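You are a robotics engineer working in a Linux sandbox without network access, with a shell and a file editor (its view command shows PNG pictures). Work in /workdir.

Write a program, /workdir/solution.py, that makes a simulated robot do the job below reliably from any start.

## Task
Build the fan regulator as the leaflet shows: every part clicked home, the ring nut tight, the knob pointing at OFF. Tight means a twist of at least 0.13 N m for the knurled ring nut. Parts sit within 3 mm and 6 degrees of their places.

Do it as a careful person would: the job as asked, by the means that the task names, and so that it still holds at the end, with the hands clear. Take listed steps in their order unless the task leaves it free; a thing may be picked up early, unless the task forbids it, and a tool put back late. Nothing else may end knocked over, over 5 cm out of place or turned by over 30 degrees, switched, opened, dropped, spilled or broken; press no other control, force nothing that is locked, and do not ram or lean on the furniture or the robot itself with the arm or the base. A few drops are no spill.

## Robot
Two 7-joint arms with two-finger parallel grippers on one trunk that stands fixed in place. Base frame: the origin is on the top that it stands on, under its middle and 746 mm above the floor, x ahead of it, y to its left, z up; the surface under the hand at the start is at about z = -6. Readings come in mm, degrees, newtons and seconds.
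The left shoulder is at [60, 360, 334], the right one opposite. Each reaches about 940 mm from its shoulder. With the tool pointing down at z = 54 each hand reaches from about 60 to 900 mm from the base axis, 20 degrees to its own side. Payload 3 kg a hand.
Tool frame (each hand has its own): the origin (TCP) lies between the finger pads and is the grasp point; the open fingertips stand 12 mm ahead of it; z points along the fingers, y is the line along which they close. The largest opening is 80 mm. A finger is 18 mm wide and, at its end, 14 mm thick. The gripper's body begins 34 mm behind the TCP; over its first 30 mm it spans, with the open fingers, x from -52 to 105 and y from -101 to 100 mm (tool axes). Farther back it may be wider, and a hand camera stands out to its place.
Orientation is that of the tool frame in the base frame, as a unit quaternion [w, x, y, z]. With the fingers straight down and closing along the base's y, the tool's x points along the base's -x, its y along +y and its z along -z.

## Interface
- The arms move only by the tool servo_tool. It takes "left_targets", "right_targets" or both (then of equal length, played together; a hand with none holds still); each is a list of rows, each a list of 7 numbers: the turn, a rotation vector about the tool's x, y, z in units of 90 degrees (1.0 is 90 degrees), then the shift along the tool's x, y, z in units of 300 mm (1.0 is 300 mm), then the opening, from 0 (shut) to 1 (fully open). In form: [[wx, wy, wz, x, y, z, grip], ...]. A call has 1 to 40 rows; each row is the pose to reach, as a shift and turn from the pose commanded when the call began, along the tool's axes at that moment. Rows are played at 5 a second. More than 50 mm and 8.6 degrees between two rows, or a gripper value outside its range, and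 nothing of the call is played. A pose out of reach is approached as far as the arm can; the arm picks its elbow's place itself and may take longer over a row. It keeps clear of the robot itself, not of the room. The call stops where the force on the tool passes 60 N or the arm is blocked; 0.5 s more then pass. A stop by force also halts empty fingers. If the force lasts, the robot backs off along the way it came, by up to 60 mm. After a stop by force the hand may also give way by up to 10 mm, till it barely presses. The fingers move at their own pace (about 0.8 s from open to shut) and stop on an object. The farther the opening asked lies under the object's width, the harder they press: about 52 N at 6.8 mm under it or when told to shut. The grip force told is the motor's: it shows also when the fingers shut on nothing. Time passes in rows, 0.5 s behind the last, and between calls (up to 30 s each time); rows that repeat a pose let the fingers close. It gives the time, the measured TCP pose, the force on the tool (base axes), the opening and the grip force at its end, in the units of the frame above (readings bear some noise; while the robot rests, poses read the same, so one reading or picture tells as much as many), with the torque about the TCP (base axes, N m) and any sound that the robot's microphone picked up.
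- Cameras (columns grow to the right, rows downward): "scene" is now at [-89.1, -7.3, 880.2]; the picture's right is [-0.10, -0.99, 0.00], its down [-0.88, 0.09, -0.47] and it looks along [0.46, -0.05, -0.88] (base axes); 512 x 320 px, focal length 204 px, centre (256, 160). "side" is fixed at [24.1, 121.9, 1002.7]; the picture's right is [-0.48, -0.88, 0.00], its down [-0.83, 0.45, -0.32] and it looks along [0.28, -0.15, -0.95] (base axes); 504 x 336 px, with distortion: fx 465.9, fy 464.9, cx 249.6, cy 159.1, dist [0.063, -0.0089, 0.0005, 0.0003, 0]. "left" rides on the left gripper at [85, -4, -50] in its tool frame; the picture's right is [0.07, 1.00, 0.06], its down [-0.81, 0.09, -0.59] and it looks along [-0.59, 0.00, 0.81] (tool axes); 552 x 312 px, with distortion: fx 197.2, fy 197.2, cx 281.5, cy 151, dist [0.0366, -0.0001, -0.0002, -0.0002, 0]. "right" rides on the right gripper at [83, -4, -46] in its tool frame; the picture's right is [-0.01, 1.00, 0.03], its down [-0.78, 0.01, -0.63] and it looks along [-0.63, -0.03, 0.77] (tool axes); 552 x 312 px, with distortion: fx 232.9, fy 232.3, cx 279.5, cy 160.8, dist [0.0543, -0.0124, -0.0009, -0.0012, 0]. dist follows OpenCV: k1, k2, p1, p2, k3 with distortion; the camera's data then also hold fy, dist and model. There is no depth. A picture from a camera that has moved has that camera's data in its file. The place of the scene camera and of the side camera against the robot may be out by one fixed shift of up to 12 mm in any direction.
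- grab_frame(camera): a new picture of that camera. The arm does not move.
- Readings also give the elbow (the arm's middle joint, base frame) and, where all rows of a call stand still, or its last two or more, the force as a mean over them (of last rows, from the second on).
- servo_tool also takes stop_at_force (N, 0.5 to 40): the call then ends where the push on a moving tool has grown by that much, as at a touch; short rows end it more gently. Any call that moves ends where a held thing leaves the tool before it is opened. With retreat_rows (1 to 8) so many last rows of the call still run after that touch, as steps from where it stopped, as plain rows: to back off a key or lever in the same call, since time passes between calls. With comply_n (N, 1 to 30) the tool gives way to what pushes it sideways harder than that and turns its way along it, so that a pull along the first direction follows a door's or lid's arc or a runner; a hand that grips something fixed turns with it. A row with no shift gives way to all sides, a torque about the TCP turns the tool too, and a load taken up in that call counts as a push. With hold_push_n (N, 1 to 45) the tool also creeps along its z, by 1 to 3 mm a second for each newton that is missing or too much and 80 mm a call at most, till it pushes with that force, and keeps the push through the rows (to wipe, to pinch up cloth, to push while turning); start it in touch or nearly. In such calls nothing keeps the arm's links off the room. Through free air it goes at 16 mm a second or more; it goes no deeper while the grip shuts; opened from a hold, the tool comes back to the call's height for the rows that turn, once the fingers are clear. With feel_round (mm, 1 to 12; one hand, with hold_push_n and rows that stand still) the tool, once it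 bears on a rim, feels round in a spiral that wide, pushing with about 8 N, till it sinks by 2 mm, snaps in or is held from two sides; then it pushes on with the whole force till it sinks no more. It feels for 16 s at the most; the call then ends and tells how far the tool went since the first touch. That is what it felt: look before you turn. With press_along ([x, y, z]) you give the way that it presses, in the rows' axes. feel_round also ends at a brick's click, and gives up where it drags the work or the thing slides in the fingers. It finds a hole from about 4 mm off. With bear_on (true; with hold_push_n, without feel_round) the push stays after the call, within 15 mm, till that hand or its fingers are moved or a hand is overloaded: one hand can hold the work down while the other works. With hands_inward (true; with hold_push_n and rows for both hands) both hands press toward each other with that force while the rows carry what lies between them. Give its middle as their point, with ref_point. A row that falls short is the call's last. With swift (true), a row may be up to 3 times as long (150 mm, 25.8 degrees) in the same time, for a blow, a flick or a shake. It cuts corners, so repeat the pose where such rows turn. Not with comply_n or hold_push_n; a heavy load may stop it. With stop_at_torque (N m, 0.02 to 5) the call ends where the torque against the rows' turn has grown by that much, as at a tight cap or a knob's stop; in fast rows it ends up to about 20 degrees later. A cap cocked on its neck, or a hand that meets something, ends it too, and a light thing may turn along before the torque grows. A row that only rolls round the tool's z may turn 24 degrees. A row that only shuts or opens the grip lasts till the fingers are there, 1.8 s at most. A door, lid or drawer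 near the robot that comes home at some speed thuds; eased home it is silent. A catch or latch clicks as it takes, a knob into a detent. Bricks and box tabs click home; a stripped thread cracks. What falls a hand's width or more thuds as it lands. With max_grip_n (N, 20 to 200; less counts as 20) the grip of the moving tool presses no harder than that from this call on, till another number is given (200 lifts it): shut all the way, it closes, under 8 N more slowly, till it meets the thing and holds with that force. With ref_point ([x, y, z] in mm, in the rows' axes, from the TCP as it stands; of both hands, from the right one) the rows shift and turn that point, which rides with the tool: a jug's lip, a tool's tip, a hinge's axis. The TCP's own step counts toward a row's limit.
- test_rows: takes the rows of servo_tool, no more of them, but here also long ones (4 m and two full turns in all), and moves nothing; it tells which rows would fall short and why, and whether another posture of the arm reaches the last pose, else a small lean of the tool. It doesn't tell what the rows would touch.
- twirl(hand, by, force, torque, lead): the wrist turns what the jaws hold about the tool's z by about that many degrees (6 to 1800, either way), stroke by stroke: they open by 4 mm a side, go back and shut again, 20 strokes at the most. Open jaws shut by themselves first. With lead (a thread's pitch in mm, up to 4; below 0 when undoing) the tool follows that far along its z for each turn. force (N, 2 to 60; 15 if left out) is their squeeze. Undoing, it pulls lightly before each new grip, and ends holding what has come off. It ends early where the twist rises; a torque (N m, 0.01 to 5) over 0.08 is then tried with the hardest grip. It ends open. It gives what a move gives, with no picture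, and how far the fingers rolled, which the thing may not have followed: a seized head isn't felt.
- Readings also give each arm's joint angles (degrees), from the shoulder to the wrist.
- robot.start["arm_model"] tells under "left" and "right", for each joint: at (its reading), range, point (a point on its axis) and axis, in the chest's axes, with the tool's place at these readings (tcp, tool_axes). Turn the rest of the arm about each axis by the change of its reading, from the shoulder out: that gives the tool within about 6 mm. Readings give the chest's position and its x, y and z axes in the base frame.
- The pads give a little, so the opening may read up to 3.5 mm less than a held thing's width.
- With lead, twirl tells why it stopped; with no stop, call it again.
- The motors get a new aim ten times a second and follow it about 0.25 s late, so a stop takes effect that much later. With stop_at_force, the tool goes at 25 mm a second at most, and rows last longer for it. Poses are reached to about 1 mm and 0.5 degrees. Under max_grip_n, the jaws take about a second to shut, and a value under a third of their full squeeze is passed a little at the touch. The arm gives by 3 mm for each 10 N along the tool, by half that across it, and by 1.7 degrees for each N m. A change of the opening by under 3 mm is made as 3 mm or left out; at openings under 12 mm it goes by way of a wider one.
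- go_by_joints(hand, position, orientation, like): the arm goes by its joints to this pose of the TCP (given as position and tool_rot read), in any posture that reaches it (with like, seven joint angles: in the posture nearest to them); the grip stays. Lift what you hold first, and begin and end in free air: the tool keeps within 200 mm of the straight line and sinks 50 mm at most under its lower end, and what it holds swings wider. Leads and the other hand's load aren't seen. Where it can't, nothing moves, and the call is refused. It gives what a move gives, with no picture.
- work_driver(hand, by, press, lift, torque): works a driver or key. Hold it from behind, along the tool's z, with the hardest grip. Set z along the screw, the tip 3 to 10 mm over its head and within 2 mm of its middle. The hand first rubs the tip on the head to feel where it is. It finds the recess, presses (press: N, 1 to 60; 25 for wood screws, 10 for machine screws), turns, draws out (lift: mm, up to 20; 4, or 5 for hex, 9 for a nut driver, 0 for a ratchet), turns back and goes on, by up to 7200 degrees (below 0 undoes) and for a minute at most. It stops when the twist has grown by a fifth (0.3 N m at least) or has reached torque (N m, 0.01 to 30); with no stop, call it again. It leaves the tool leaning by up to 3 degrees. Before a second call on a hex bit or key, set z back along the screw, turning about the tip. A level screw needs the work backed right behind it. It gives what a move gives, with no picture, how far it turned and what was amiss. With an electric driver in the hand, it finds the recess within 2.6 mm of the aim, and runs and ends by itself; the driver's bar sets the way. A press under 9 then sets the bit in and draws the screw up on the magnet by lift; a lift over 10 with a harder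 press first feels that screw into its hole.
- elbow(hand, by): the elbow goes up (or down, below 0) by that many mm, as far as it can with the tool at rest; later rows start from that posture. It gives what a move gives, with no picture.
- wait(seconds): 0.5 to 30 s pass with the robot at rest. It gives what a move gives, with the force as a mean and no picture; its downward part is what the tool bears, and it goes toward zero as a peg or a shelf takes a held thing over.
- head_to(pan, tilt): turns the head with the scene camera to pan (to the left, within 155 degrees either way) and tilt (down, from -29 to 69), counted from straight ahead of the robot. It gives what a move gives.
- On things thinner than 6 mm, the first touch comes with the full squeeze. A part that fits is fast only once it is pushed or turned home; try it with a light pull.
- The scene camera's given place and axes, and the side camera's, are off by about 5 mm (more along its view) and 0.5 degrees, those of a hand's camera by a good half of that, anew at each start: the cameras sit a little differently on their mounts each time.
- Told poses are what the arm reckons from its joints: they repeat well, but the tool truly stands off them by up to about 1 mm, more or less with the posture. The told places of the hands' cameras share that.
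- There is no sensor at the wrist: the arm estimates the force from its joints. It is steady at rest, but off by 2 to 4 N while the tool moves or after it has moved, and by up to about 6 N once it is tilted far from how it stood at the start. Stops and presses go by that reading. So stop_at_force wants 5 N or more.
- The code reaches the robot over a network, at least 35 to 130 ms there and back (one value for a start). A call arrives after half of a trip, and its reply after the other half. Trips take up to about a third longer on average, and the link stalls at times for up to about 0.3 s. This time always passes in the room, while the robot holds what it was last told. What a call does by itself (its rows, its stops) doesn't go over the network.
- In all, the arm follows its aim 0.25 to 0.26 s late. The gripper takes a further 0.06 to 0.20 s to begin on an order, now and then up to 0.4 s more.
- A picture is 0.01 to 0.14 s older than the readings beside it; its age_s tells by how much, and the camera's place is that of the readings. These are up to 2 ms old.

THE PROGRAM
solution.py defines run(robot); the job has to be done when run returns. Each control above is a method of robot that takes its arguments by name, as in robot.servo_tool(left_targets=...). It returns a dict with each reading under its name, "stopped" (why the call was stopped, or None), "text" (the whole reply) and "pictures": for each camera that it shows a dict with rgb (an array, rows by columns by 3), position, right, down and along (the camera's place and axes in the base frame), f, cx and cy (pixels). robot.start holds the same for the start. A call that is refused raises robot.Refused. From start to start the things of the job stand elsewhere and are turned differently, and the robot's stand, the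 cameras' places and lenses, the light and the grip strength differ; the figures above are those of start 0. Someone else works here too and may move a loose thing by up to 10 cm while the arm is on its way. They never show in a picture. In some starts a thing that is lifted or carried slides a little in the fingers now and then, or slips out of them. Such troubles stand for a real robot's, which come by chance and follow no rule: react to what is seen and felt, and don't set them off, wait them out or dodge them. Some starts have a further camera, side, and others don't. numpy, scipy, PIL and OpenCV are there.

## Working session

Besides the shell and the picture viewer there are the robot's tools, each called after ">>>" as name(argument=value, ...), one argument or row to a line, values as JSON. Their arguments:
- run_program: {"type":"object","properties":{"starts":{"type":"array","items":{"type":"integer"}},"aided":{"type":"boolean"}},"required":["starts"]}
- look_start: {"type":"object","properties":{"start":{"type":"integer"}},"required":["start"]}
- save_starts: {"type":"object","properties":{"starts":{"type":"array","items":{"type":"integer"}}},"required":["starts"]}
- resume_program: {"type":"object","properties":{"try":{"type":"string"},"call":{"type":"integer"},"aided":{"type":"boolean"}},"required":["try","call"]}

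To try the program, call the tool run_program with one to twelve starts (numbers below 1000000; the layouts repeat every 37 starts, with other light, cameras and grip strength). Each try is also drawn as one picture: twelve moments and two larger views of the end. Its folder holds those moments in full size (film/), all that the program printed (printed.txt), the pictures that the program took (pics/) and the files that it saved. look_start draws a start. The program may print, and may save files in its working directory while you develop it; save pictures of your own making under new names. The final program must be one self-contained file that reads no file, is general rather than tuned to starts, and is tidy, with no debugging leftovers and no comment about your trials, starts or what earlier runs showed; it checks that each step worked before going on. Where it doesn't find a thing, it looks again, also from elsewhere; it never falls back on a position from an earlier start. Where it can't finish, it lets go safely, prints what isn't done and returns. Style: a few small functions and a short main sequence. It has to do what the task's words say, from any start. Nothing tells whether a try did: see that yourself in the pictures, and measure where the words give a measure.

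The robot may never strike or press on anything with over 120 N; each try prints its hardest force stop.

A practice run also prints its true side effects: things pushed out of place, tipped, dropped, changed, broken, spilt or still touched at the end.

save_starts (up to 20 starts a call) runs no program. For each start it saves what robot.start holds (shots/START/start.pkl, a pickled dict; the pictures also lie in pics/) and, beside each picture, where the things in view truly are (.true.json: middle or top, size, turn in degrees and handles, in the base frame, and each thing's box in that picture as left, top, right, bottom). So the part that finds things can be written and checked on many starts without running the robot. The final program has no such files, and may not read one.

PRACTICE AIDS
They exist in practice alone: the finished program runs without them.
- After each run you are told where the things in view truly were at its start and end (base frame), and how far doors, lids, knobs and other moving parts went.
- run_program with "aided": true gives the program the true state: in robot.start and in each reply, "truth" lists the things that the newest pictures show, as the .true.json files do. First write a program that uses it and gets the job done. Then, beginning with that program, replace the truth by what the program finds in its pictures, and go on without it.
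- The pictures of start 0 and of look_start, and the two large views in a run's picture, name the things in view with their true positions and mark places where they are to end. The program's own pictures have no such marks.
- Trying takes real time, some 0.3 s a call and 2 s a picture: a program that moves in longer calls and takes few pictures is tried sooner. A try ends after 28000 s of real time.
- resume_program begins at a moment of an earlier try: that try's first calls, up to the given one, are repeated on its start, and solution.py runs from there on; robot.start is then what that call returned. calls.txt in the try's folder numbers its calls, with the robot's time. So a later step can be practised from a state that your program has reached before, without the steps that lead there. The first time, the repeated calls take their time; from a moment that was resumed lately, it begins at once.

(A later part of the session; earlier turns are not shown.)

>>> run_program(
  starts=[6,8,10,20,21,22,23,24,25,26,27,28],
  aided=true,
)

```text
start 6: the program ran to its end; ended at 1597 s after 932 calls; force stops 0; side effects: none; picture: runs/039_start6/film.png
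truly, at the start (base frame, mm): dial plate middle [362.0, -90.0, 19.0], turned -165.0 degrees; circuit board middle [347.0, 386.0, 20.0], turned -72.0 degrees; rotary switch middle [238.0, 340.0, 18.0], turned 46.0 degrees; large capacitor middle [351.0, 501.0, 11.0], turned 39.0 degrees; medium capacitor middle [373.0, 270.0, 10.0], turned 173.0 degrees; small capacitor middle [378.0, 303.0, 9.0], turned -112.0 degrees; ceramic resistor middle [192.0, 11.0, 10.0], turned 173.0 degrees; regulator cover middle [361.0, 60.0, 22.0], turned 4.0 degrees; knurled ring nut middle [177.0, -98.0, -2.0], turned -88.0 degrees; regulator knob middle [149.0, 36.0, 3.0], turned 165.0 degrees; fan regulator leaflet middle [557.0, 176.0, 127.0], turned -91.0 degrees; regulator base middle [309.0, 181.0, 15.0], turned -89.0 degrees
truly, at the end (base frame, mm): dial plate middle [310.0, 183.0, 44.0], turned -88.0 degrees; circuit board middle [310.0, 183.0, 20.0], turned -89.0 degrees; rotary switch middle [310.0, 183.0, 43.0], turned -89.0 degrees; large capacitor middle [309.0, 208.0, 28.0], turned 91.0 degrees; medium capacitor middle [309.0, 225.0, 27.0], turned 93.0 degrees; small capacitor middle [310.0, 160.0, 26.0], turned -89.0 degrees; ceramic resistor middle [310.0, 148.0, 26.0], turned -89.0 degrees; regulator cover middle [310.0, 183.0, 29.0], turned -89.0 degrees; knurled ring nut middle [310.0, 183.0, 50.0], turned 68.0 degrees; regulator knob middle [310.0, 183.0, 65.0], turned -89.0 degrees

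start 8: the program ran to its end; ended at 1642 s after 938 calls; force stops 0; side effects: none; picture: runs/039_start8/film.png
truly, at the start (base frame, mm): dial plate middle [316.0, -251.0, 16.0], turned -165.0 degrees; circuit board middle [409.0, 209.0, 17.0], turned 108.0 degrees; rotary switch middle [261.0, 28.0, 15.0], turned 114.0 degrees; large capacitor middle [256.0, 98.0, 8.0], turned 105.0 degrees; medium capacitor middle [361.0, 103.0, 7.0], turned -163.0 degrees; small capacitor middle [252.0, -249.0, 6.0], turned 41.0 degrees; ceramic resistor middle [188.0, 92.0, -5.0], turned -85.0 degrees; terminal block middle [451.0, 140.0, 7.0], turned 4.0 degrees; regulator cover middle [338.0, -134.0, 19.0], turned -165.0 degrees; knurled ring nut middle [107.0, -251.0, -6.0], turned -89.0 degrees; regulator knob middle [151.0, -17.0, -1.0], turned 71.0 degrees; fan regulator leaflet middle [573.0, -46.0, 123.0], turned -106.0 degrees; regulator base middle [328.0, 22.0, 12.0], turned -102.0 degrees; regulator kit board middle [319.0, 24.0, 2.0], turned -102.0 degrees
truly, at the end (base frame, mm): dial plate middle [329.0, 22.0, 42.0], turned -103.0 degrees; circuit board middle [329.0, 22.0, 17.0], turned -103.0 degrees; rotary switch middle [329.0, 22.0, 40.0], turned -103.0 degrees; large capacitor middle [335.0, 47.0, 25.0], turned -103.0 degrees; medium capacitor middle [339.0, 64.0, 24.0], turned -103.0 degrees; small capacitor middle [324.0, 0.0, 23.0], turned -103.0 degrees; ceramic resistor middle [321.0, -12.0, 23.0], turned -103.0 degrees; terminal block middle [318.0, -25.0, 23.0], turned 77.0 degrees; regulator cover middle [329.0, 22.0, 26.0], turned -103.0 degrees; knurled ring nut middle [329.0, 22.0, 47.0], turned 137.0 degrees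; regulator knob middle [329.0, 22.0, 61.0], turned -105.0 degrees
Looking again: the hand holds 0 mm instead of 17 mm.

start 10: the program ran to its end; ended at 1719 s after 1001 calls; force stops 0; side effects: none; picture: runs/039_start10/film.png
truly, at the start (base frame, mm): dial plate middle [413.0, -269.0, 19.0], turned 18.0 degrees; circuit board middle [353.0, 221.0, 20.0], turned -96.0 degrees; rotary switch middle [269.0, 294.0, 18.0], turned -19.0 degrees; large capacitor middle [273.0, 255.0, 12.0], turned -153.0 degrees; medium capacitor middle [267.0, -2.0, 11.0], turned 116.0 degrees; small capacitor middle [217.0, -1.0, 10.0], turned -138.0 degrees; ceramic resistor middle [180.0, -91.0, -2.0], turned -38.0 degrees; terminal block middle [380.0, 119.0, 11.0], turned 173.0 degrees; regulator cover middle [345.0, -139.0, 23.0], turned 104.0 degrees; knurled ring nut middle [200.0, -295.0, -3.0], turned 130.0 degrees; regulator knob middle [199.0, -175.0, 3.0], turned -9.0 degrees; fan regulator leaflet middle [564.0, 84.0, 126.0], turned -83.0 degrees; regulator base middle [332.0, 5.0, 16.0], turned -84.0 degrees; yellow link lead middle [367.0, -548.0, -4.0]; yellow link plug middle [304.0, -470.0, -1.0], turned 59.0 degrees; regulator kit board middle [322.0, 5.0, 6.0], turned -84.0 degrees
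truly, at the end (base frame, mm): dial plate middle [332.0, 5.0, 46.0], turned -83.0 degrees; circuit board middle [332.0, 5.0, 21.0], turned -84.0 degrees; rotary switch middle [332.0, 5.0, 45.0], turned -84.0 degrees; large capacitor middle [329.0, 32.0, 29.0], turned 96.0 degrees; medium capacitor middle [327.0, 49.0, 28.0], turned 96.0 degrees; small capacitor middle [334.0, -19.0, 27.0], turned 94.0 degrees; ceramic resistor middle [335.0, -31.0, 28.0], turned -84.0 degrees; terminal block middle [337.0, -44.0, 28.0], turned 96.0 degrees; regulator cover middle [332.0, 5.0, 31.0], turned -84.0 degrees; knurled ring nut middle [332.0, 5.0, 52.0], turned 5.0 degrees; regulator knob middle [332.0, 5.0, 67.0], turned -84.0 degrees
Looking again: the rotary switch is not where it seemed to be.
Looking again: the arm was stopped on its way.

start 20: the program ran to its end; ended at 1910 s after 1054 calls; force stops 0; side effects: none; picture: runs/039_start20/film.png
truly, at the start (base frame, mm): dial plate middle [405.0, -137.0, 23.0], turned -178.0 degrees; circuit board middle [336.0, 365.0, 24.0], turned 122.0 degrees; rotary switch middle [253.0, 138.0, 22.0], turned 87.0 degrees; large capacitor middle [351.0, 462.0, 15.0], turned -89.0 degrees; medium capacitor middle [337.0, 27.0, 14.0], turned 64.0 degrees; small capacitor middle [415.0, 250.0, 13.0], turned 19.0 degrees; ceramic resistor middle [466.0, -178.0, 13.0], turned -3.0 degrees; terminal block middle [193.0, -34.0, 2.0], turned -132.0 degrees; regulator cover middle [405.0, 122.0, 26.0], turned -89.0 degrees; knurled ring nut middle [233.0, -130.0, 13.0], turned 20.0 degrees; regulator knob middle [168.0, 50.0, 6.0], turned -170.0 degrees; fan regulator leaflet middle [558.0, 104.0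, 129.0], turned -84.0 degrees; regulator base middle [323.0, 142.0, 19.0], turned -84.0 degrees; regulator kit board middle [313.0, 141.0, 9.0], turned -84.0 degrees
truly, at the end (base frame, mm): dial plate middle [322.0, 143.0, 50.0], turned -84.0 degrees; circuit board middle [322.0, 143.0, 24.0], turned -84.0 degrees; rotary switch middle [322.0, 143.0, 48.0], turned -84.0 degrees; large capacitor middle [319.0, 170.0, 32.0], turned -84.0 degrees; medium capacitor middle [317.0, 188.0, 31.0], turned 96.0 degrees; small capacitor middle [325.0, 119.0, 30.0], turned 97.0 degrees; ceramic resistor middle [326.0, 107.0, 31.0], turned -83.0 degrees; terminal block middle [328.0, 93.0, 31.0], turned 96.0 degrees; regulator cover middle [322.0, 143.0, 34.0], turned -83.0 degrees; knurled ring nut middle [322.0, 143.0, 56.0], turned -146.0 degrees; regulator knob middle [322.0, 143.0, 70.0], turned -85.0 degrees
Looking again: the hand met something on its way down.
Looking again: the hand met something on its way down.
Looking again: the hand met something on its way down.

start 21: the program ran to its end; ended at 1529 s after 857 calls; force stops 0; side effects: none; picture: runs/039_start21/film.png
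truly, at the start (base frame, mm): dial plate middle [384.0, -179.0, 22.0], turned 163.0 degrees; circuit board middle [441.0, 302.0, 23.0], turned -89.0 degrees; rotary switch middle [230.0, -93.0, 21.0], turned -133.0 degrees; large capacitor middle [294.0, 426.0, 14.0], turned 67.0 degrees; medium capacitor middle [325.0, -126.0, 13.0], turned -135.0 degrees; small capacitor middle [396.0, 244.0, 12.0], turned -164.0 degrees; ceramic resistor middle [465.0, -243.0, 1.0], turned 70.0 degrees; terminal block middle [294.0, 91.0, 13.0], turned 4.0 degrees; regulator cover middle [421.0, -57.0, 25.0], turned 53.0 degrees; knurled ring nut middle [172.0, -176.0, 0.0], turned 156.0 degrees; regulator knob middle [199.0, -46.0, 5.0], turned -101.0 degrees; fan regulator leaflet middle [620.0, 83.0, 129.0], turned -100.0 degrees; regulator base middle [370.0, 102.0, 18.0], turned -98.0 degrees; regulator kit board middle [360.0, 103.0, 8.0], turned -98.0 degrees; yellow link lead middle [257.0, -375.0, 0.0]; yellow link plug middle [221.0, -439.0, 1.0], turned 104.0 degrees
truly, at the end (base frame, mm): dial plate middle [371.0, 102.0, 48.0], turned -96.0 degrees; circuit board middle [370.0, 101.0, 23.0], turned -99.0 degrees; rotary switch middle [370.0, 101.0, 47.0], turned -99.0 degrees; large capacitor middle [374.0, 127.0, 31.0], turned -98.0 degrees; medium capacitor middle [377.0, 145.0, 30.0], turned 82.0 degrees; small capacitor middle [366.0, 78.0, 29.0], turned 82.0 degrees; ceramic resistor middle [365.0, 66.0, 30.0], turned -99.0 degrees; terminal block middle [363.0, 54.0, 30.0], turned 81.0 degrees; regulator cover middle [370.0, 101.0, 33.0], turned -99.0 degrees; knurled ring nut middle [370.0, 101.0, 54.0], turned -123.0 degrees; regulator knob middle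 [370.0, 101.0, 68.0], turned -98.0 degrees

start 22: the program ran to its end; ended at 1680 s after 983 calls; force stops 0; side effects: none; picture: runs/039_start22/film.png
truly, at the start (base frame, mm): dial plate middle [420.0, -315.0, 23.0], turned -14.0 degrees; circuit board middle [395.0, 172.0, 24.0], turned 92.0 degrees; rotary switch middle [288.0, 273.0, 22.0], turned -161.0 degrees; large capacitor middle [195.0, 217.0, 4.0], turned 160.0 degrees; medium capacitor middle [299.0, 188.0, 14.0], turned 123.0 degrees; small capacitor middle [369.0, -194.0, 14.0], turned 152.0 degrees; ceramic resistor middle [366.0, -284.0, 14.0], turned 147.0 degrees; terminal block middle [367.0, -381.0, 14.0], turned -101.0 degrees; regulator cover middle [456.0, -18.0, 26.0], turned -85.0 degrees; knurled ring nut middle [292.0, -347.0, 13.0], turned -76.0 degrees; regulator knob middle [219.0, -158.0, 12.0], turned -95.0 degrees; fan regulator leaflet middle [611.0, 53.0, 130.0], turned -89.0 degrees; yellow link lead middle [338.0, -547.0, 0.0]; regulator base middle [363.0, -40.0, 19.0], turned -89.0 degrees; yellow link plug middle [259.0, -529.0, 3.0], turned 95.0 degrees; regulator kit board middle [353.0, -40.0, 10.0], turned -89.0 degrees
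truly, at the end (base frame, mm): dial plate middle [364.0, -41.0, 50.0], turned -88.0 degrees; circuit board middle [364.0, -41.0, 24.0], turned -88.0 degrees; rotary switch middle [364.0, -41.0, 48.0], turned 92.0 degrees; large capacitor middle [363.0, -14.0, 33.0], turned 92.0 degrees; medium capacitor middle [362.0, 3.0, 32.0], turned 92.0 degrees; small capacitor middle [364.0, -64.0, 31.0], turned 92.0 degrees; ceramic resistor middle [365.0, -76.0, 31.0], turned 92.0 degrees; terminal block middle [365.0, -90.0, 31.0], turned 92.0 degrees; regulator cover middle [364.0, -41.0, 34.0], turned -88.0 degrees; knurled ring nut middle [364.0, -41.0, 56.0], turned 91.0 degrees; regulator knob middle [364.0, -41.0, 70.0], turned -88.0 degrees
Looking again: the rotary switch is not where it seemed to be.
Looking again: the hand met something on its way down.

start 23: the program ran to its end; ended at 1500 s after 899 calls; force stops 0; side effects: none; picture: runs/039_start23/film.png
truly, at the start (base frame, mm): dial plate middle [427.0, -231.0, 20.0], turned 180.0 degrees; circuit board middle [358.0, 248.0, 21.0], turned 100.0 degrees; rotary switch middle [270.0, 256.0, 19.0], turned 48.0 degrees; large capacitor middle [248.0, 333.0, 13.0], turned 48.0 degrees; medium capacitor middle [347.0, 142.0, 12.0], turned -114.0 degrees; small capacitor middle [418.0, 128.0, 11.0], turned -161.0 degrees; ceramic resistor middle [235.0, 15.0, 11.0], turned -70.0 degrees; terminal block middle [192.0, 44.0, 0.0], turned -168.0 degrees; regulator cover middle [387.0, -92.0, 24.0], turned -169.0 degrees; knurled ring nut middle [240.0, -376.0, -1.0], turned 178.0 degrees; regulator knob middle [216.0, -86.0, 10.0], turned -164.0 degrees; fan regulator leaflet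 middle [596.0, 90.0, 128.0], turned -86.0 degrees; regulator base middle [345.0, 33.0, 16.0], turned -83.0 degrees; regulator kit board middle [335.0, 32.0, 7.0], turned -83.0 degrees; yellow link plug middle [317.0, -458.0, 0.0], turned 31.0 degrees; yellow link plug middle [277.0, -470.0, 0.0], turned 36.0 degrees
truly, at the end (base frame, mm): dial plate middle [346.0, 33.0, 47.0], turned -84.0 degrees; circuit board middle [346.0, 33.0, 21.0], turned -83.0 degrees; rotary switch middle [346.0, 33.0, 45.0], turned -83.0 degrees; large capacitor middle [343.0, 59.0, 30.0], turned -83.0 degrees; medium capacitor middle [341.0, 76.0, 29.0], turned -83.0 degrees; small capacitor middle [349.0, 10.0, 28.0], turned 97.0 degrees; ceramic resistor middle [350.0, -2.0, 28.0], turned -83.0 degrees; terminal block middle [352.0, -15.0, 28.0], turned -83.0 degrees; regulator cover middle [346.0, 33.0, 31.0], turned -83.0 degrees; knurled ring nut middle [346.0, 33.0, 52.0], turned -20.0 degrees; regulator knob middle [346.0, 33.0, 66.0], turned -84.0 degrees

start 24: the program ran to its end; ended at 1632 s after 952 calls; force stops 1, the hardest at 64 N; side effects: none; picture: runs/039_start24/film.png
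truly, at the start (base frame, mm): dial plate middle [331.0, -269.0, 17.0], turned -14.0 degrees; circuit board middle [417.0, 198.0, 18.0], turned -92.0 degrees; rotary switch middle [348.0, 334.0, 16.0], turned 73.0 degrees; large capacitor middle [298.0, 248.0, 9.0], turned 140.0 degrees; medium capacitor middle [469.0, 29.0, -3.0], turned -45.0 degrees; small capacitor middle [450.0, 83.0, 7.0], turned -14.0 degrees; ceramic resistor middle [177.0, -50.0, -3.0], turned -59.0 degrees; terminal block middle [410.0, -361.0, -3.0], turned -100.0 degrees; regulator cover middle [362.0, -142.0, 20.0], turned -19.0 degrees; knurled ring nut middle [185.0, -222.0, 7.0], turned -157.0 degrees; regulator knob middle [217.0, -137.0, 12.0], turned 21.0 degrees; fan regulator leaflet middle [592.0, -33.0, 125.0], turned -99.0 degrees; regulator base middle [338.0, 10.0, 13.0], turned -101.0 degrees; regulator kit board middle [329.0, 12.0, 4.0], turned -101.0 degrees
truly, at the end (base frame, mm): dial plate middle [339.0, 9.0, 43.0], turned -101.0 degrees; circuit board middle [339.0, 9.0, 18.0], turned -102.0 degrees; rotary switch middle [339.0, 9.0, 41.0], turned 79.0 degrees; large capacitor middle [344.0, 34.0, 26.0], turned 78.0 degrees; medium capacitor middle [347.0, 51.0, 25.0], turned -101.0 degrees; small capacitor middle [334.0, -13.0, 24.0], turned -102.0 degrees; ceramic resistor middle [332.0, -24.0, 25.0], turned -102.0 degrees; terminal block middle [330.0, -37.0, 25.0], turned -102.0 degrees; regulator cover middle [339.0, 9.0, 28.0], turned -101.0 degrees; knurled ring nut middle [339.0, 9.0, 48.0], turned -120.0 degrees; regulator knob middle [339.0, 9.0, 62.0], turned -99.0 degrees
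Looking again: the arm was stopped on its way.
Looking again: the hand holds 0 mm instead of 22 mm.

start 25: the program ran to its end; ended at 2784 s after 1775 calls; force stops 0; side effects: none; picture: runs/039_start25/film.png
truly, at the start (base frame, mm): dial plate middle [393.0, -255.0, 24.0], turned 25.0 degrees; circuit board middle [369.0, 219.0, 24.0], turned 94.0 degrees; rotary switch middle [302.0, 277.0, 23.0], turned -19.0 degrees; large capacitor middle [217.0, 261.0, 16.0], turned 32.0 degrees; medium capacitor middle [308.0, -276.0, 15.0], turned 150.0 degrees; small capacitor middle [456.0, 172.0, 3.0], turned 65.0 degrees; ceramic resistor middle [182.0, -177.0, 3.0], turned 13.0 degrees; terminal block middle [435.0, -2.0, 15.0], turned 7.0 degrees; regulator cover middle [348.0, -152.0, 27.0], turned 178.0 degrees; knurled ring nut middle [210.0, -337.0, 2.0], turned -20.0 degrees; regulator knob middle [230.0, -59.0, 19.0], turned 132.0 degrees; fan regulator leaflet middle [589.0, 66.0, 132.0], turned -91.0 degrees; yellow link lead middle [305.0, -526.0, 3.0]; regulator base middle [337.0, 12.0, 20.0], turned -89.0 degrees; yellow link plug middle [230.0, -532.0, 4.0], turned 92.0 degrees; regulator kit board middle [327.0, 12.0, 10.0], turned -89.0 degrees
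truly, at the end (base frame, mm): dial plate middle [338.0, 10.0, 49.0], turned -91.0 degrees; circuit board middle [338.0, 11.0, 25.0], turned -89.0 degrees; rotary switch middle [239.0, 20.0, 20.0], turned 150.0 degrees; large capacitor middle [338.0, 36.0, 33.0], turned -88.0 degrees; medium capacitor middle [337.0, 53.0, 32.0], turned 91.0 degrees; small capacitor middle [339.0, -12.0, 31.0], turned 91.0 degrees; ceramic resistor middle [339.0, -24.0, 31.0], turned 91.0 degrees; terminal block middle [339.0, -36.0, 31.0], turned -89.0 degrees; regulator cover middle [338.0, 11.0, 34.0], turned -89.0 degrees; knurled ring nut middle [343.0, -1.0, 55.0], turned 50.0 degrees; regulator knob middle [337.0, 14.0, 65.0], turned -91.0 degrees
Looking again: the arm was stopped on its way.

start 26: the program ran to its end; ended at 1496 s after 823 calls; force stops 0; side effects: none; picture: runs/039_start26/film.png
truly, at the start (base frame, mm): dial plate middle [346.0, -330.0, 23.0], turned -38.0 degrees; circuit board middle [433.0, 154.0, 24.0], turned -130.0 degrees; rotary switch middle [301.0, 179.0, 22.0], turned -109.0 degrees; large capacitor middle [456.0, 241.0, 15.0], turned 23.0 degrees; medium capacitor middle [282.0, 8.0, 14.0], turned 44.0 degrees; small capacitor middle [366.0, 103.0, 13.0], turned 123.0 degrees; ceramic resistor middle [259.0, -353.0, 14.0], turned 171.0 degrees; terminal block middle [163.0, -207.0, 2.0], turned 23.0 degrees; regulator cover middle [328.0, -203.0, 26.0], turned -129.0 degrees; regulator knob middle [222.0, -123.0, 18.0], turned -70.0 degrees; fan regulator leaflet middle [586.0, -45.0, 130.0], turned -102.0 degrees; regulator base middle [350.0, -43.0, 19.0], turned -102.0 degrees; yellow link lead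 middle [213.0, -526.0, -1.0]; regulator kit board middle [340.0, -41.0, 9.0], turned -102.0 degrees; yellow link plug middle [183.0, -565.0, 2.0], turned 85.0 degrees; yellow link plug middle [110.0, -522.0, 2.0], turned 86.0 degrees
truly, at the end (base frame, mm): dial plate middle [350.0, -43.0, 50.0], turned -102.0 degrees; circuit board middle [350.0, -43.0, 24.0], turned -102.0 degrees; rotary switch middle [350.0, -43.0, 49.0], turned 77.0 degrees; large capacitor middle [356.0, -17.0, 33.0], turned 77.0 degrees; medium capacitor middle [360.0, 1.0, 32.0], turned 78.0 degrees; small capacitor middle [345.0, -66.0, 31.0], turned 77.0 degrees; ceramic resistor middle [343.0, -78.0, 31.0], turned -103.0 degrees; terminal block middle [340.0, -92.0, 31.0], turned 77.0 degrees; regulator cover middle [350.0, -43.0, 34.0], turned -102.0 degrees; knurled ring nut middle [350.0, -43.0, 56.0], turned -140.0 degrees; regulator knob middle [350.0, -43.0, 70.0], turned -102.0 degrees

start 27: the program ran to its end; ended at 1737 s after 1008 calls; force stops 0; side effects: none; picture: runs/039_start27/film.png
truly, at the start (base frame, mm): dial plate middle [409.0, -103.0, 21.0], turned -158.0 degrees; circuit board middle [384.0, 363.0, 22.0], turned -85.0 degrees; rotary switch middle [264.0, 525.0, 9.0], turned 105.0 degrees; large capacitor middle [248.0, 417.0, 13.0], turned 7.0 degrees; medium capacitor middle [285.0, 380.0, 12.0], turned 160.0 degrees; small capacitor middle [329.0, 253.0, 11.0], turned 179.0 degrees; ceramic resistor middle [237.0, 2.0, 12.0], turned -155.0 degrees; terminal block middle [250.0, 167.0, 12.0], turned -47.0 degrees; regulator cover middle [374.0, -4.0, 24.0], turned 80.0 degrees; knurled ring nut middle [278.0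, -124.0, 11.0], turned -154.0 degrees; regulator knob middle [193.0, 120.0, 5.0], turned -11.0 degrees; fan regulator leaflet middle [599.0, 198.0, 129.0], turned -91.0 degrees; yellow link lead middle [267.0, 687.0, -2.0]; regulator base middle [354.0, 162.0, 17.0], turned -88.0 degrees; regulator kit board middle [345.0, 162.0, 8.0], turned -88.0 degrees
truly, at the end (base frame, mm): dial plate middle [355.0, 164.0, 46.0], turned -87.0 degrees; circuit board middle [355.0, 163.0, 22.0], turned -87.0 degrees; rotary switch middle [355.0, 163.0, 45.0], turned -87.0 degrees; large capacitor middle [354.0, 189.0, 30.0], turned -87.0 degrees; medium capacitor middle [353.0, 206.0, 29.0], turned 93.0 degrees; small capacitor middle [356.0, 141.0, 28.0], turned -87.0 degrees; ceramic resistor middle [356.0, 129.0, 29.0], turned -88.0 degrees; terminal block middle [357.0, 116.0, 29.0], turned -88.0 degrees; regulator cover middle [355.0, 163.0, 32.0], turned -87.0 degrees; knurled ring nut middle [355.0, 163.0, 52.0], turned -47.0 degrees; regulator knob middle [355.0, 163.0, 66.0], turned -86.0 degrees
Looking again: the small capacitor is not where it seemed to be.
Looking again: the small capacitor is not where it seemed to be.

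start 28: the program ran to its end; ended at 1677 s after 953 calls; force stops 0; side effects: none; picture: runs/039_start28/film.png
truly, at the start (base frame, mm): dial plate middle [430.0, -102.0, 23.0], turned 178.0 degrees; circuit board middle [379.0, 373.0, 24.0], turned -87.0 degrees; rotary switch middle [294.0, -12.0, 22.0], turned -2.0 degrees; large capacitor middle [193.0, 192.0, 4.0], turned 102.0 degrees; medium capacitor middle [302.0, 190.0, 15.0], turned -168.0 degrees; small capacitor middle [412.0, 203.0, 14.0], turned 120.0 degrees; ceramic resistor middle [207.0, 1.0, 3.0], turned 112.0 degrees; terminal block middle [219.0, 42.0, 8.0], turned -176.0 degrees; regulator cover middle [396.0, 0.0, 27.0], turned -1.0 degrees; knurled ring nut middle [220.0, -131.0, 2.0], turned 144.0 degrees; regulator knob middle [255.0, 60.0, 19.0], turned 6.0 degrees; fan regulator leaflet middle [586.0, 171.0, 131.0], turned -83.0 degrees; regulator base middle [354.0, 165.0, 20.0], turned -85.0 degrees
truly, at the end (base frame, mm): dial plate middle [354.0, 165.0, 50.0], turned -85.0 degrees; circuit board middle [354.0, 165.0, 25.0], turned -86.0 degrees; rotary switch middle [354.0, 165.0, 48.0], turned -86.0 degrees; large capacitor middle [352.0, 191.0, 33.0], turned -85.0 degrees; medium capacitor middle [350.0, 208.0, 32.0], turned 94.0 degrees; small capacitor middle [356.0, 142.0, 31.0], turned 95.0 degrees; ceramic resistor middle [356.0, 130.0, 31.0], turned -86.0 degrees; terminal block middle [357.0, 117.0, 31.0], turned -85.0 degrees; regulator cover middle [354.0, 165.0, 34.0], turned -86.0 degrees; knurled ring nut middle [354.0, 165.0, 56.0], turned 121.0 degrees; regulator knob middle [354.0, 165.0, 70.0], turned -86.0 degrees
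```

```bash
cd /workdir/dev; cat bad.sh lg.sh; for s in 6 8 10 20 21 22 23 24 25 26 27 28; do echo "== $s"; grep -E "stopped|PARK BY|DRAG|FINGERTIPS|pop|GAVE|NOT FITTED|FAILED|Trace|real " ../runs/039_start$s/log.txt | cut -c1-230 | head -20; done
```

```text
#!/bin/bash
for d in /workdir/runs/$1*; do echo "== $(basename $d)"; grep -E -B${2:-0} "FAILED|NOT FITTED|UNSEATED|lower stopped|missed|UNWIND|refused|Error|GAVE|pop|thud|crack|HEARD" $d/log.txt | grep -v -E "^--| short " | sed 's/\.0\([],]\)/\1/g; s/  */ /g; s/\[ /[/g' | cut -c1-170; done
#!/bin/bash
cat /workdir/runs/$1*/log.txt | grep -v -E "^True|options" | sed 's/\.0\([],]\)/\1/g; s/  */ /g; s/; the commanded pose[a-z ]*//; s/\[ /[/g' | cut -c1-${2:-260}
== 6
  twirl 21.0 f its thread and is still held [ 0.   -0.1  -0.14] [0.6 1.3 0.6] 7.0 pop 128 [[310.0, 182.0, 59.0], 108.0, 1, [55.0, 62.0]]
  FINGERTIPS rotary switch
  FINGERTIPS dial plate
   PARK BY JOINTS right [319.3 182.5 130.3] [ 86.5  27.1 -22.6 115.7  15.9  40.   84. ]
real 2290 cpu 101 pics 149
== 8
 FAILED the hand holds 0 mm instead of 17 mm t430 call 265
 DRAG right [-31.82  31.82   0.  ] [-0.3  -0.6   0.04] [-0.1  0.   2.2] 139
   PARK BY JOINTS left [  72.1 -181.6   87.3] [ 25.9  45.6  61.1 141.   32.1 -14.4  61.7]
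real 2157 cpu 132 pics 167
== 10
 FAILED the rotary switch is not where it seemed to be t223 call 141
   stopped stopped in row 17 (right hand): the held thing left the tool; the commanded pose is now the measured one [222.2  36.3  73.7] [  43.2   13.9   21.2  150.1  -16.6   17.4 -100.5]
 FAILED the arm was stopped on its way t824 call 523
real 2300 cpu 140 pics 177
== 20
  FINGERTIPS small capacitor
   lower stopped [-1.22  0.36  7.3 ] [-2.1  0.   3.9] stopped in row 6 (left hand): the force on the tool changed by as much as was asked; the commanded pose now lies on the row's line, as far along as the tool got 105
 FAILED the hand met something on its way down t1095 call 636
   lower stopped [-0.32  0.21  8.19] [1.  1.3 0. ] stopped in row 6 (right hand): the force on the tool changed by as much as was asked; the commanded pose now lies on the row's line, as far along as the tool got 120
 FAILED the hand met something on its way down t1192 call 695
   lower stopped [ 0.25 -1.15  8.5 ] [-1.9 -0.5  3.8] stopped in row 6 (left hand): the force on the tool changed by as much as was asked; the commanded pose now lies on the row's line, as far along as the tool got 135
 FAILED the hand met something on its way down t1281 call 751
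real 2450 cpu 137 pics 190
== 21
  NOT FITTED UNSEATED
real 2098 cpu 97 pics 151
== 22
 FAILED the rotary switch is not where it seemed to be t268 call 166
   lower stopped [-0.15  0.05  8.49] [-0.9  0.7 -1.9] stopped in row 6 (right hand): the force on the tool changed by as much as was asked; the commanded pose now lies on the row's line, as far along as the tool got 120
 FAILED the hand met something on its way down t1067 call 666
real 2274 cpu 143 pics 179
== 23
  FINGERTIPS small capacitor
real 2144 cpu 101 pics 147
== 24
  press 29.7/6 27.6/34 26.6/38 snap pop
  inspect 25 q0.86/0.86 [0.1 0.7 1. ] [-0.1 -0.1  0.2] snap pop err [ 0.2 -0.5 -0.1] tilt 0/0 yaw -0
  FINGERTIPS circuit board
  press 33.8/5 33.2/36 32.2/42 snap pop snap
  FINGERTIPS circuit board
   stopped stopped in row 14 (left hand): the held thing left the tool; the commanded pose is now the measured one [343.2 -13.4  90.1] [  50.2   14.2    2.4  143.1   -1.7   22.9 -130.4]
 FAILED the arm was stopped on its way t1042 call 660
 FAILED the hand holds 0 mm instead of 22 mm t1161 call 730
real 2298 cpu 106 pics 162
== 25
GAVE UP rotary switch
   stopped stopped in row 9 (left hand): the arm was blocked (arm near the other arm); the commanded pose is now the measured one [ 218.3 -326.5  113.9] [ 50.7  43.   28.1  98.3 -18.1  34.1 -67.2]
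 FAILED the arm was stopped on its way t1691 call 1001
  NOT FITTED seated
  NOT FITTED UNSEATED
  NOT FITTED UNSEATED
  NOT FITTED UNSEATED
  NOT FITTED UNSEATED
  NOT FITTED UNSEATED
  NOT FITTED UNSEATED
  NOT FITTED UNSEATED
  NOT FITTED UNSEATED
  NOT FITTED UNSEATED
  NOT FITTED UNSEATED
  NOT FITTED UNSEATED
  NOT FITTED UNSEATED
GAVE UP knob
real 3470 cpu 205 pics 295
== 26
   PARK BY JOINTS left [300.4 119.7  77. ] [-30.4  10.5  64.9 164.  -39.9  14.7 -76.7]
real 1973 cpu 103 pics 140
== 27
 FAILED the small capacitor is not where it seemed to be t402 call 239
 FAILED the small capacitor is not where it seemed to be t495 call 299 thud
  FINGERTIPS medium capacitor
real 2288 cpu 135 pics 173
== 28
   PARK BY JOINTS left [353.3 166.1  96.4] [ -60.7    7.9   87.3  163.7  -26.3   17.8 -168.3]
real 2238 cpu 105 pics 159
```

```bash
cd /workdir/dev; ./lg.sh 039_start25 170 | grep -v " short " | sed -n '/^rotary switch/,/^small cap/p' | head -50
```

```text
rotary switch t229 call 132
 locate ['r28', 'r30'] q0.55 a1.00 err [-0.3 0.5 -0.1] tilt 107/107
 picked right tilt 0->17 cost 0.1 w 28.4/28.3 t253 call 146
 locate ['r31', 'r33'] q0.54 a0.97 err [0.6 -0.3 -0.1] tilt 108/107
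 picked right tilt 1->18 cost 0.1 w 28.4/28.3 t296 call 168
 locate ['r34', 'r36'] q0.51 a0.99 err [-0. 0.2 -0.3] tilt 107/107
 picked right tilt 1->-17 cost 0.1 w 28.4/28.3 t332 call 191
 locate ['r37', 'r39'] q0.54 a0.98 err [-0.4 -0.7 -0.3] tilt 108/107
 picked right tilt 1->-18 cost 0.1 w 28.4/28.3 t379 call 218
 locate ['r40', 'r42'] q0.49 a0.98 err [0.2 -0.1 0. ] tilt 108/107
 picked right tilt 1->-18 cost 0.1 w 28.4/28.3 t419 call 242
 locate ['r43', 'r45'] q0.65 a0.99 err [0.6 0.2 0. ] tilt 108/107
 picked right tilt 0->18 cost 0.1 w 28.4/28.3 t451 call 264
 locate ['r46', 'r48'] q0.57 a1.00 err [0.4 -0.6 -0.1] tilt 108/107
 picked right tilt 0->-18 cost 0.1 w 28.4/28.3 t485 call 285
 locate ['r49', 'r51'] q0.50 a0.96 err [0.3 0.2 0. ] tilt 108/107
 picked right tilt 1->-18 cost 0.1 w 28.4/28.3 t528 call 311
 put down [-0.91 0.58 0.4 ] [-1.6 0. 0.7] 28.4
 locate ['r52', 'r54'] q0.51 a0.98 err [0.2 -0.3 0. ] tilt 107/107
 picked right tilt 0->-17 cost 0.1 w 28.4/28.3 t565 call 331
 locate ['r55', 'r57'] q0.53 a1.00 err [0.1 -0.3 -0.2] tilt 108/107
 picked right tilt 0->-18 cost 0.1 w 28.4/28.3 t606 call 356
 locate ['r58', 'r60'] q0.53 a0.98 err [0.7 0.2 -0.2] tilt 108/107
 picked right tilt 0->-18 cost 0.1 w 28.4/28.3 t646 call 380
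 locate ['r61', 'r63'] q0.63 a0.99 err [-0.1 -0.3 0.2] tilt 108/107
 picked right tilt 1->-18 cost 0.1 w 28.4/28.3 t687 call 404
GAVE UP rotary switch
small capacitor t696 call 410
```

```bash
cd /workdir/dev; ./lg.sh 039_start20 170 | grep -v -E " short | stock " | grep -B6 -A3 "lower stopped" | head -60; echo; ./lg.sh 039_start22 170 | grep -v -E " short | stock " | grep -B4 -A6 "lower stopped" | head -30
```

```text
 press 43.9/4 43.6/12 42.6/19 snap
 host 3 q0.78/0.58 [-0.2 -0.6] [0.]
 inspect 99 q0.80/0.80 [0.1 -0.1 -0.5] [-0.1 -0. 0.3] snap err [0.1 0.2 -0.4] tilt 0/0 yaw -0
 FITTED seated
cover t1071 call 623
 locate ['l102', 'l104'] q0.76 a0.74 err [-0.1 0.3 -0.5] tilt 0/0 yaw 0
 lower stopped [-1.22 0.36 7.3 ] [-2.1 0. 3.9] stopped in row 6 (left hand): the force on the tool changed by as much as was asked's line, as far along as the tool got 10
 FAILED the hand met something on its way down t1095 call 636
 host 3 q0.87/0.87 [0.2 -0.1] [0.]
 untwist left [-20. -14. 22. 69. 6. 123. 4.] 
 locate ['r117', 'r119'] q0.86 a0.71 err [0. 0.4 -0.6] tilt 0/0 yaw 0
 lower stopped [-0.32 0.21 8.19] [1. 1.3 0. ] stopped in row 6 (right hand): the force on the tool changed by as much as was asked's line, as far along as the tool got 12
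 FAILED the hand met something on its way down t1192 call 695
 host 3 q0.92/0.92 [-0.1 0.4] [-0.1]
 untwist right [50. -15. -29. 69. -8. 124. 17.] 
 locate ['l132', 'l134'] q0.78 a0.71 err [0.1 0.5 -0.4] tilt 0/0 yaw 0
 lower stopped [0.25 -1.15 8.5 ] [-1.9 -0.5 3.8] stopped in row 6 (left hand): the force on the tool changed by as much as was asked's line, as far along as the tool got 
 FAILED the hand met something on its way down t1281 call 751
 host 3 q0.81/0.81 [0.2 -0.3] [0.1]
 untwist left [-30. -15. 28. 69. 8. 124. 3.] 

 inspect 114 q0.74/0.74 [0.1 0.5 -0.1] [0.1 0.9 -0. ] snap err [-1.1 -0.1 0.9] tilt 1/0 yaw 179
 FITTED seated
cover t1042 call 652
 locate ['r117', 'r119'] q0.79 a0.79 err [-1. 0.6 0.4] tilt 0/0 yaw -0
 lower stopped [-0.15 0.05 8.49] [-0.9 0.7 -1.9] stopped in row 6 (right hand): the force on the tool changed by as much as was asked's line, as far along as the tool got
 FAILED the hand met something on its way down t1067 call 666
 host 3 q0.89/0.89 [0.2 -0. ] [-0.1]
 locate ['l132', 'l134'] q0.75 a0.69 err [0. 1.1 -0.3] tilt 0/0 yaw -0
 picked left tilt 10->0 cost -0.4 w 56.6/56.5 t1165 call 728
 put down [0.79 -0.64 4.14] [-4.1 -0.5 0. ] 56.6
 locate ['l135', 'l137'] q0.79 a0.87 err [0. 0.4 -0. ] tilt 0/0 yaw -0
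```

```bash
cd /workdir/dev; for r in 030_start15 030_start19 039_start22 039_start10; do echo == $r; ./lg.sh $r 150 | grep -v " short " | grep -E "stock rotary" | head -1;  ./lg.sh $r 150 | grep -v -E " short | stock " | sed -n '/^rotary switch/,/^small cap/p' | grep -E "locate|picked|FAILED|put down"; done; ./lg.sh 039_start25 150 | grep "stock rotary"; grep -h "stock rotary" ../runs/0[23]*/log.txt | sed 's/.*tilt//' | awk '{print $1}' | cut -d/ -f2 | sort | uniq -c
```

```text
== 030_start15
 stock rotary switch [0.64, 0.06] err [0.4 0.2 -0.4] tilt 108/107
 locate ['r28', 'r30'] q0.52 a1.00 err [0.7 0.2 -0.3] tilt 107/107
 picked right tilt 1->17 cost 2.5 w 26.9/28.0 t246 call 145
 locate ['r31', 'r33'] q0.62 a0.93 err [0.7 -0.7 -0.6] tilt 90/90
 picked right tilt 50->-25 cost -3.1 w 28.0/28.0 t283 call 164
 FAILED the arm was stopped on its way t288 call 167
 locate ['r45', 'r47'] q0.56 a1.00 err [0.8 -0.5 -0.4] tilt 90/90
 picked right tilt 0->0 cost 0.1 w 24.4/24.3 t402 call 233
 FAILED the arm was stopped on its way t406 call 236
 locate ['r59', 'r61'] q0.52 a1.00 err [0.1 0. -0.9] tilt 90/90
 FAILED the rotary switch is not where it seemed to be t537 call 304
 locate ['r73', 'r75'] q0.64 a1.00 err [0.4 0. -0.6] tilt 90/90
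 picked right tilt 0->0 cost 0.1 w 28.0/28.0 t688 call 387
 locate ['r76', 'r78'] q0.55 a0.96 err [-0.3 -0.2 -0.6] tilt 90/90
 picked right tilt 25->50 cost -3.2 w 28.0/28.0 t733 call 416
 locate ['r79', 'r81'] q0.43 a0.62 err [0.2 -0.6 -1.8] tilt 0/0 yaw -179
 picked right tilt 0->0 cost -7.9 FINAL w 27.2/28.0 t780 call 440
== 030_start19
 stock rotary switch [0.64, 0.24, 0.29] err [-0.5 -0.3 -0.3] tilt 83/82
 locate ['r59', 'r61'] q0.54 a0.96 err [-0.2 -0.4 0. ] tilt 82/82
 picked right tilt 25->50 cost -0.8 w 29.2/30.0 t535 call 311
 locate ['r62', 'r64'] q0.58 a0.68 err [-0.4 -0.3 -1.2] tilt 0/0 yaw 0
 picked right tilt 0->-0 cost -6.7 FINAL w 29.2/30.0 t577 call 333
== 039_start22
 stock rotary switch [0.62, 0.19] err [0.1 0.2 -0.5] tilt 90/90
 locate ['r29', 'r31'] q0.56 a0.90 err [-0.9 -0.2 1.2] tilt 90/90
 picked right tilt 25->50 cost -3.5 w 29.4/29.3 t238 call 149
 put down [-0.13 0.05 -0.47] [-2.2 2.7 -0.6] 0.0
 locate ['r32', 'r34'] q0.00 a0.00 none
 FAILED the rotary switch is not where it seemed to be t268 call 166
 locate ['r35', 'r37'] q0.20 a-1.00 err [77.2 -311.3 32.6] tilt 0/107 yaw 74
 locate ['r46', 'r48'] q0.52 a1.00 err [-0.2 0.2 0.6] tilt 108/107
 picked right tilt 2->18 cost 0.1 w 29.4/29.3 t379 call 232
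 locate ['r49', 'r51'] q0.49 a0.94 err [-0.7 -0. 1. ] tilt 90/90
 picked right tilt 50->-25 cost -2.8 w 29.4/29.3 t414 call 255
 locate ['r52', 'r54'] q0.51 a0.54 err [-0.5 -0.1 -0.5] tilt 0/0 yaw 179
 picked right tilt 0->-0 cost -6.8 FINAL w 28.1/29.3 t446 call 277
== 039_start10
 stock rotary switch [0.7, 0.13] err [-0.3 0.6 -0.8] tilt 90/90
 locate ['r28', 'r30'] q0.00 a0.00 none
 FAILED the rotary switch is not where it seemed to be t223 call 141
 locate ['r42', 'r44'] q0.50 a0.98 err [-0.8 1.5 0.2] tilt 90/90
 picked right tilt 25->50 cost -2.9 w 29.8/29.6 t332 call 206
 locate ['r45', 'r47'] q0.52 a0.66 err [-0.7 0.4 -0.8] tilt 0/0 yaw -179
 picked right tilt 0->0 cost -6.7 FINAL w 28.6/29.6 t372 call 233
 stock rotary switch [0.51, 0.09] err [-1.1 -0.1 -1.1] tilt 90/90
 stock rotary switch [0.71, 0] err [-0.3 -0.4 -0.6] tilt 108/107
      1 0
      3 107
      3 82
     60 90
```

```bash
cd /workdir/dev; cat v2.py v3.py rb.py; python v2.py 039_start20 105,120,135 2 1.5 >/dev/null 2>&1; ls -la m.png
```

```text
from util import *
import sys
S=load(sys.argv[1]); tags=sys.argv[2].split(',')
ims=[gam(s['pic']['rgb'],0.75) for i,s in enumerate(S) if s['tag'] in tags or str(i) in tags]
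print([i for i,s in enumerate(S) if s['tag'] in tags or str(i) in tags])
mont(ims,int(sys.argv[3]),flip=True,scale=float(sys.argv[4]))
from util import *
import sys
M=module('a_core.py','b_fit.py')
TN={'cover':'regulator cover','ring nut':'knurled ring nut','knob':'regulator knob'}
ims=[]; half=int(sys.argv[1]); sc=float(sys.argv[2]); cols=int(sys.argv[3])
for a in sys.argv[4:]:
    run,ids,*name=a.split(':'); S=load(run); V,arms=views_of(S,M.View,told=False)
    for i in map(int,ids.split(',')):
        v=V[i]; nm=name[0] if name else TN.get(v.tag,v.tag); t=[t for w in V[:i+1] for t in w.truth if t['name']==nm][-1]
        c=np.round(v.project(np.array(t['centre'],float)))-half
        im=gam(cv2.warpAffine(v.rgb,np.array([[sc,0,-c[0]*sc],[0,sc,-c[1]*sc]]),(int(2*half*sc),)*2,flags=cv2.INTER_CUBIC),0.7)[::-1,::-1].copy()
        cv2.putText(im,str(i),(3,14),0,0.5,(255,255,0)); ims.append(im)
mont(ims,cols)
"""Rebuild the bench of a run offline from its logged pictures."""
from util import *
import tru as TR, sys, os, time
TN={'cover':'regulator cover','ring nut':'knurled ring nut','knob':'regulator knob'}
def full(): return module('a_core.py','b_fit.py','c_kit.py','d_move.py','e_see.py','f_plan.py','g_bench.py','h_work.py')
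def bench(M,run):
    S=load(run); n=int(run.split('start')[1])%37
    B=M.Bench(types.SimpleNamespace(start=TR.start(n))); arms={a.side:a for a in B.arms}
    V=[]; T={}
    for i,s in enumerate(S):
        a=arms[s['side']]; a.told_mount=s['told']; a.width=s['width']; v=M.View(s['pic'],s['tool'],a); v.tag=s['tag']; v.index=i; v.truth=s.get('truth')
        T={**T,**{t['name']:t for t in v.truth or []}}; v.T=T; V.append(v)
    pre=[v for v in V if v.tag=='']; survey=[v for v in pre if v.camera[2,3]>270]
    f=f'/tmp/rb_{run}.pkl'
    if not os.path.exists(f):
        for a in B.arms: a.mount=a.told_mount
        mat,_=M.find_mat(survey); out={}
        for a in B.arms:
            N,q=M.fit(mat.like(M.NEST),[v for v in pre if v.arm is a],[5,5,5,0,0,2,0.03,5,3,5,0.4,0.4,0.4],(16,8,5,3,2,1.5,1.5)); out[a.side]=(a.mount,N.pose,N.scale)
        out['leaflet']=M.find_leaflet(survey,N)[0].pose; pickle.dump(out,open(f,'wb'))
    out=pickle.load(open(f,'rb'))
    for a in B.arms: a.mount,P,s=out[a.side]; B.nests[a]=M.Thing(M.NEST,P,s); a.width=80
    B.leaflet=M.Thing(M.LEAFLET,out['leaflet'])
    return V,survey,B
-rw-r--r-- 1 agent agent 1458299 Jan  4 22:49 m.png
```

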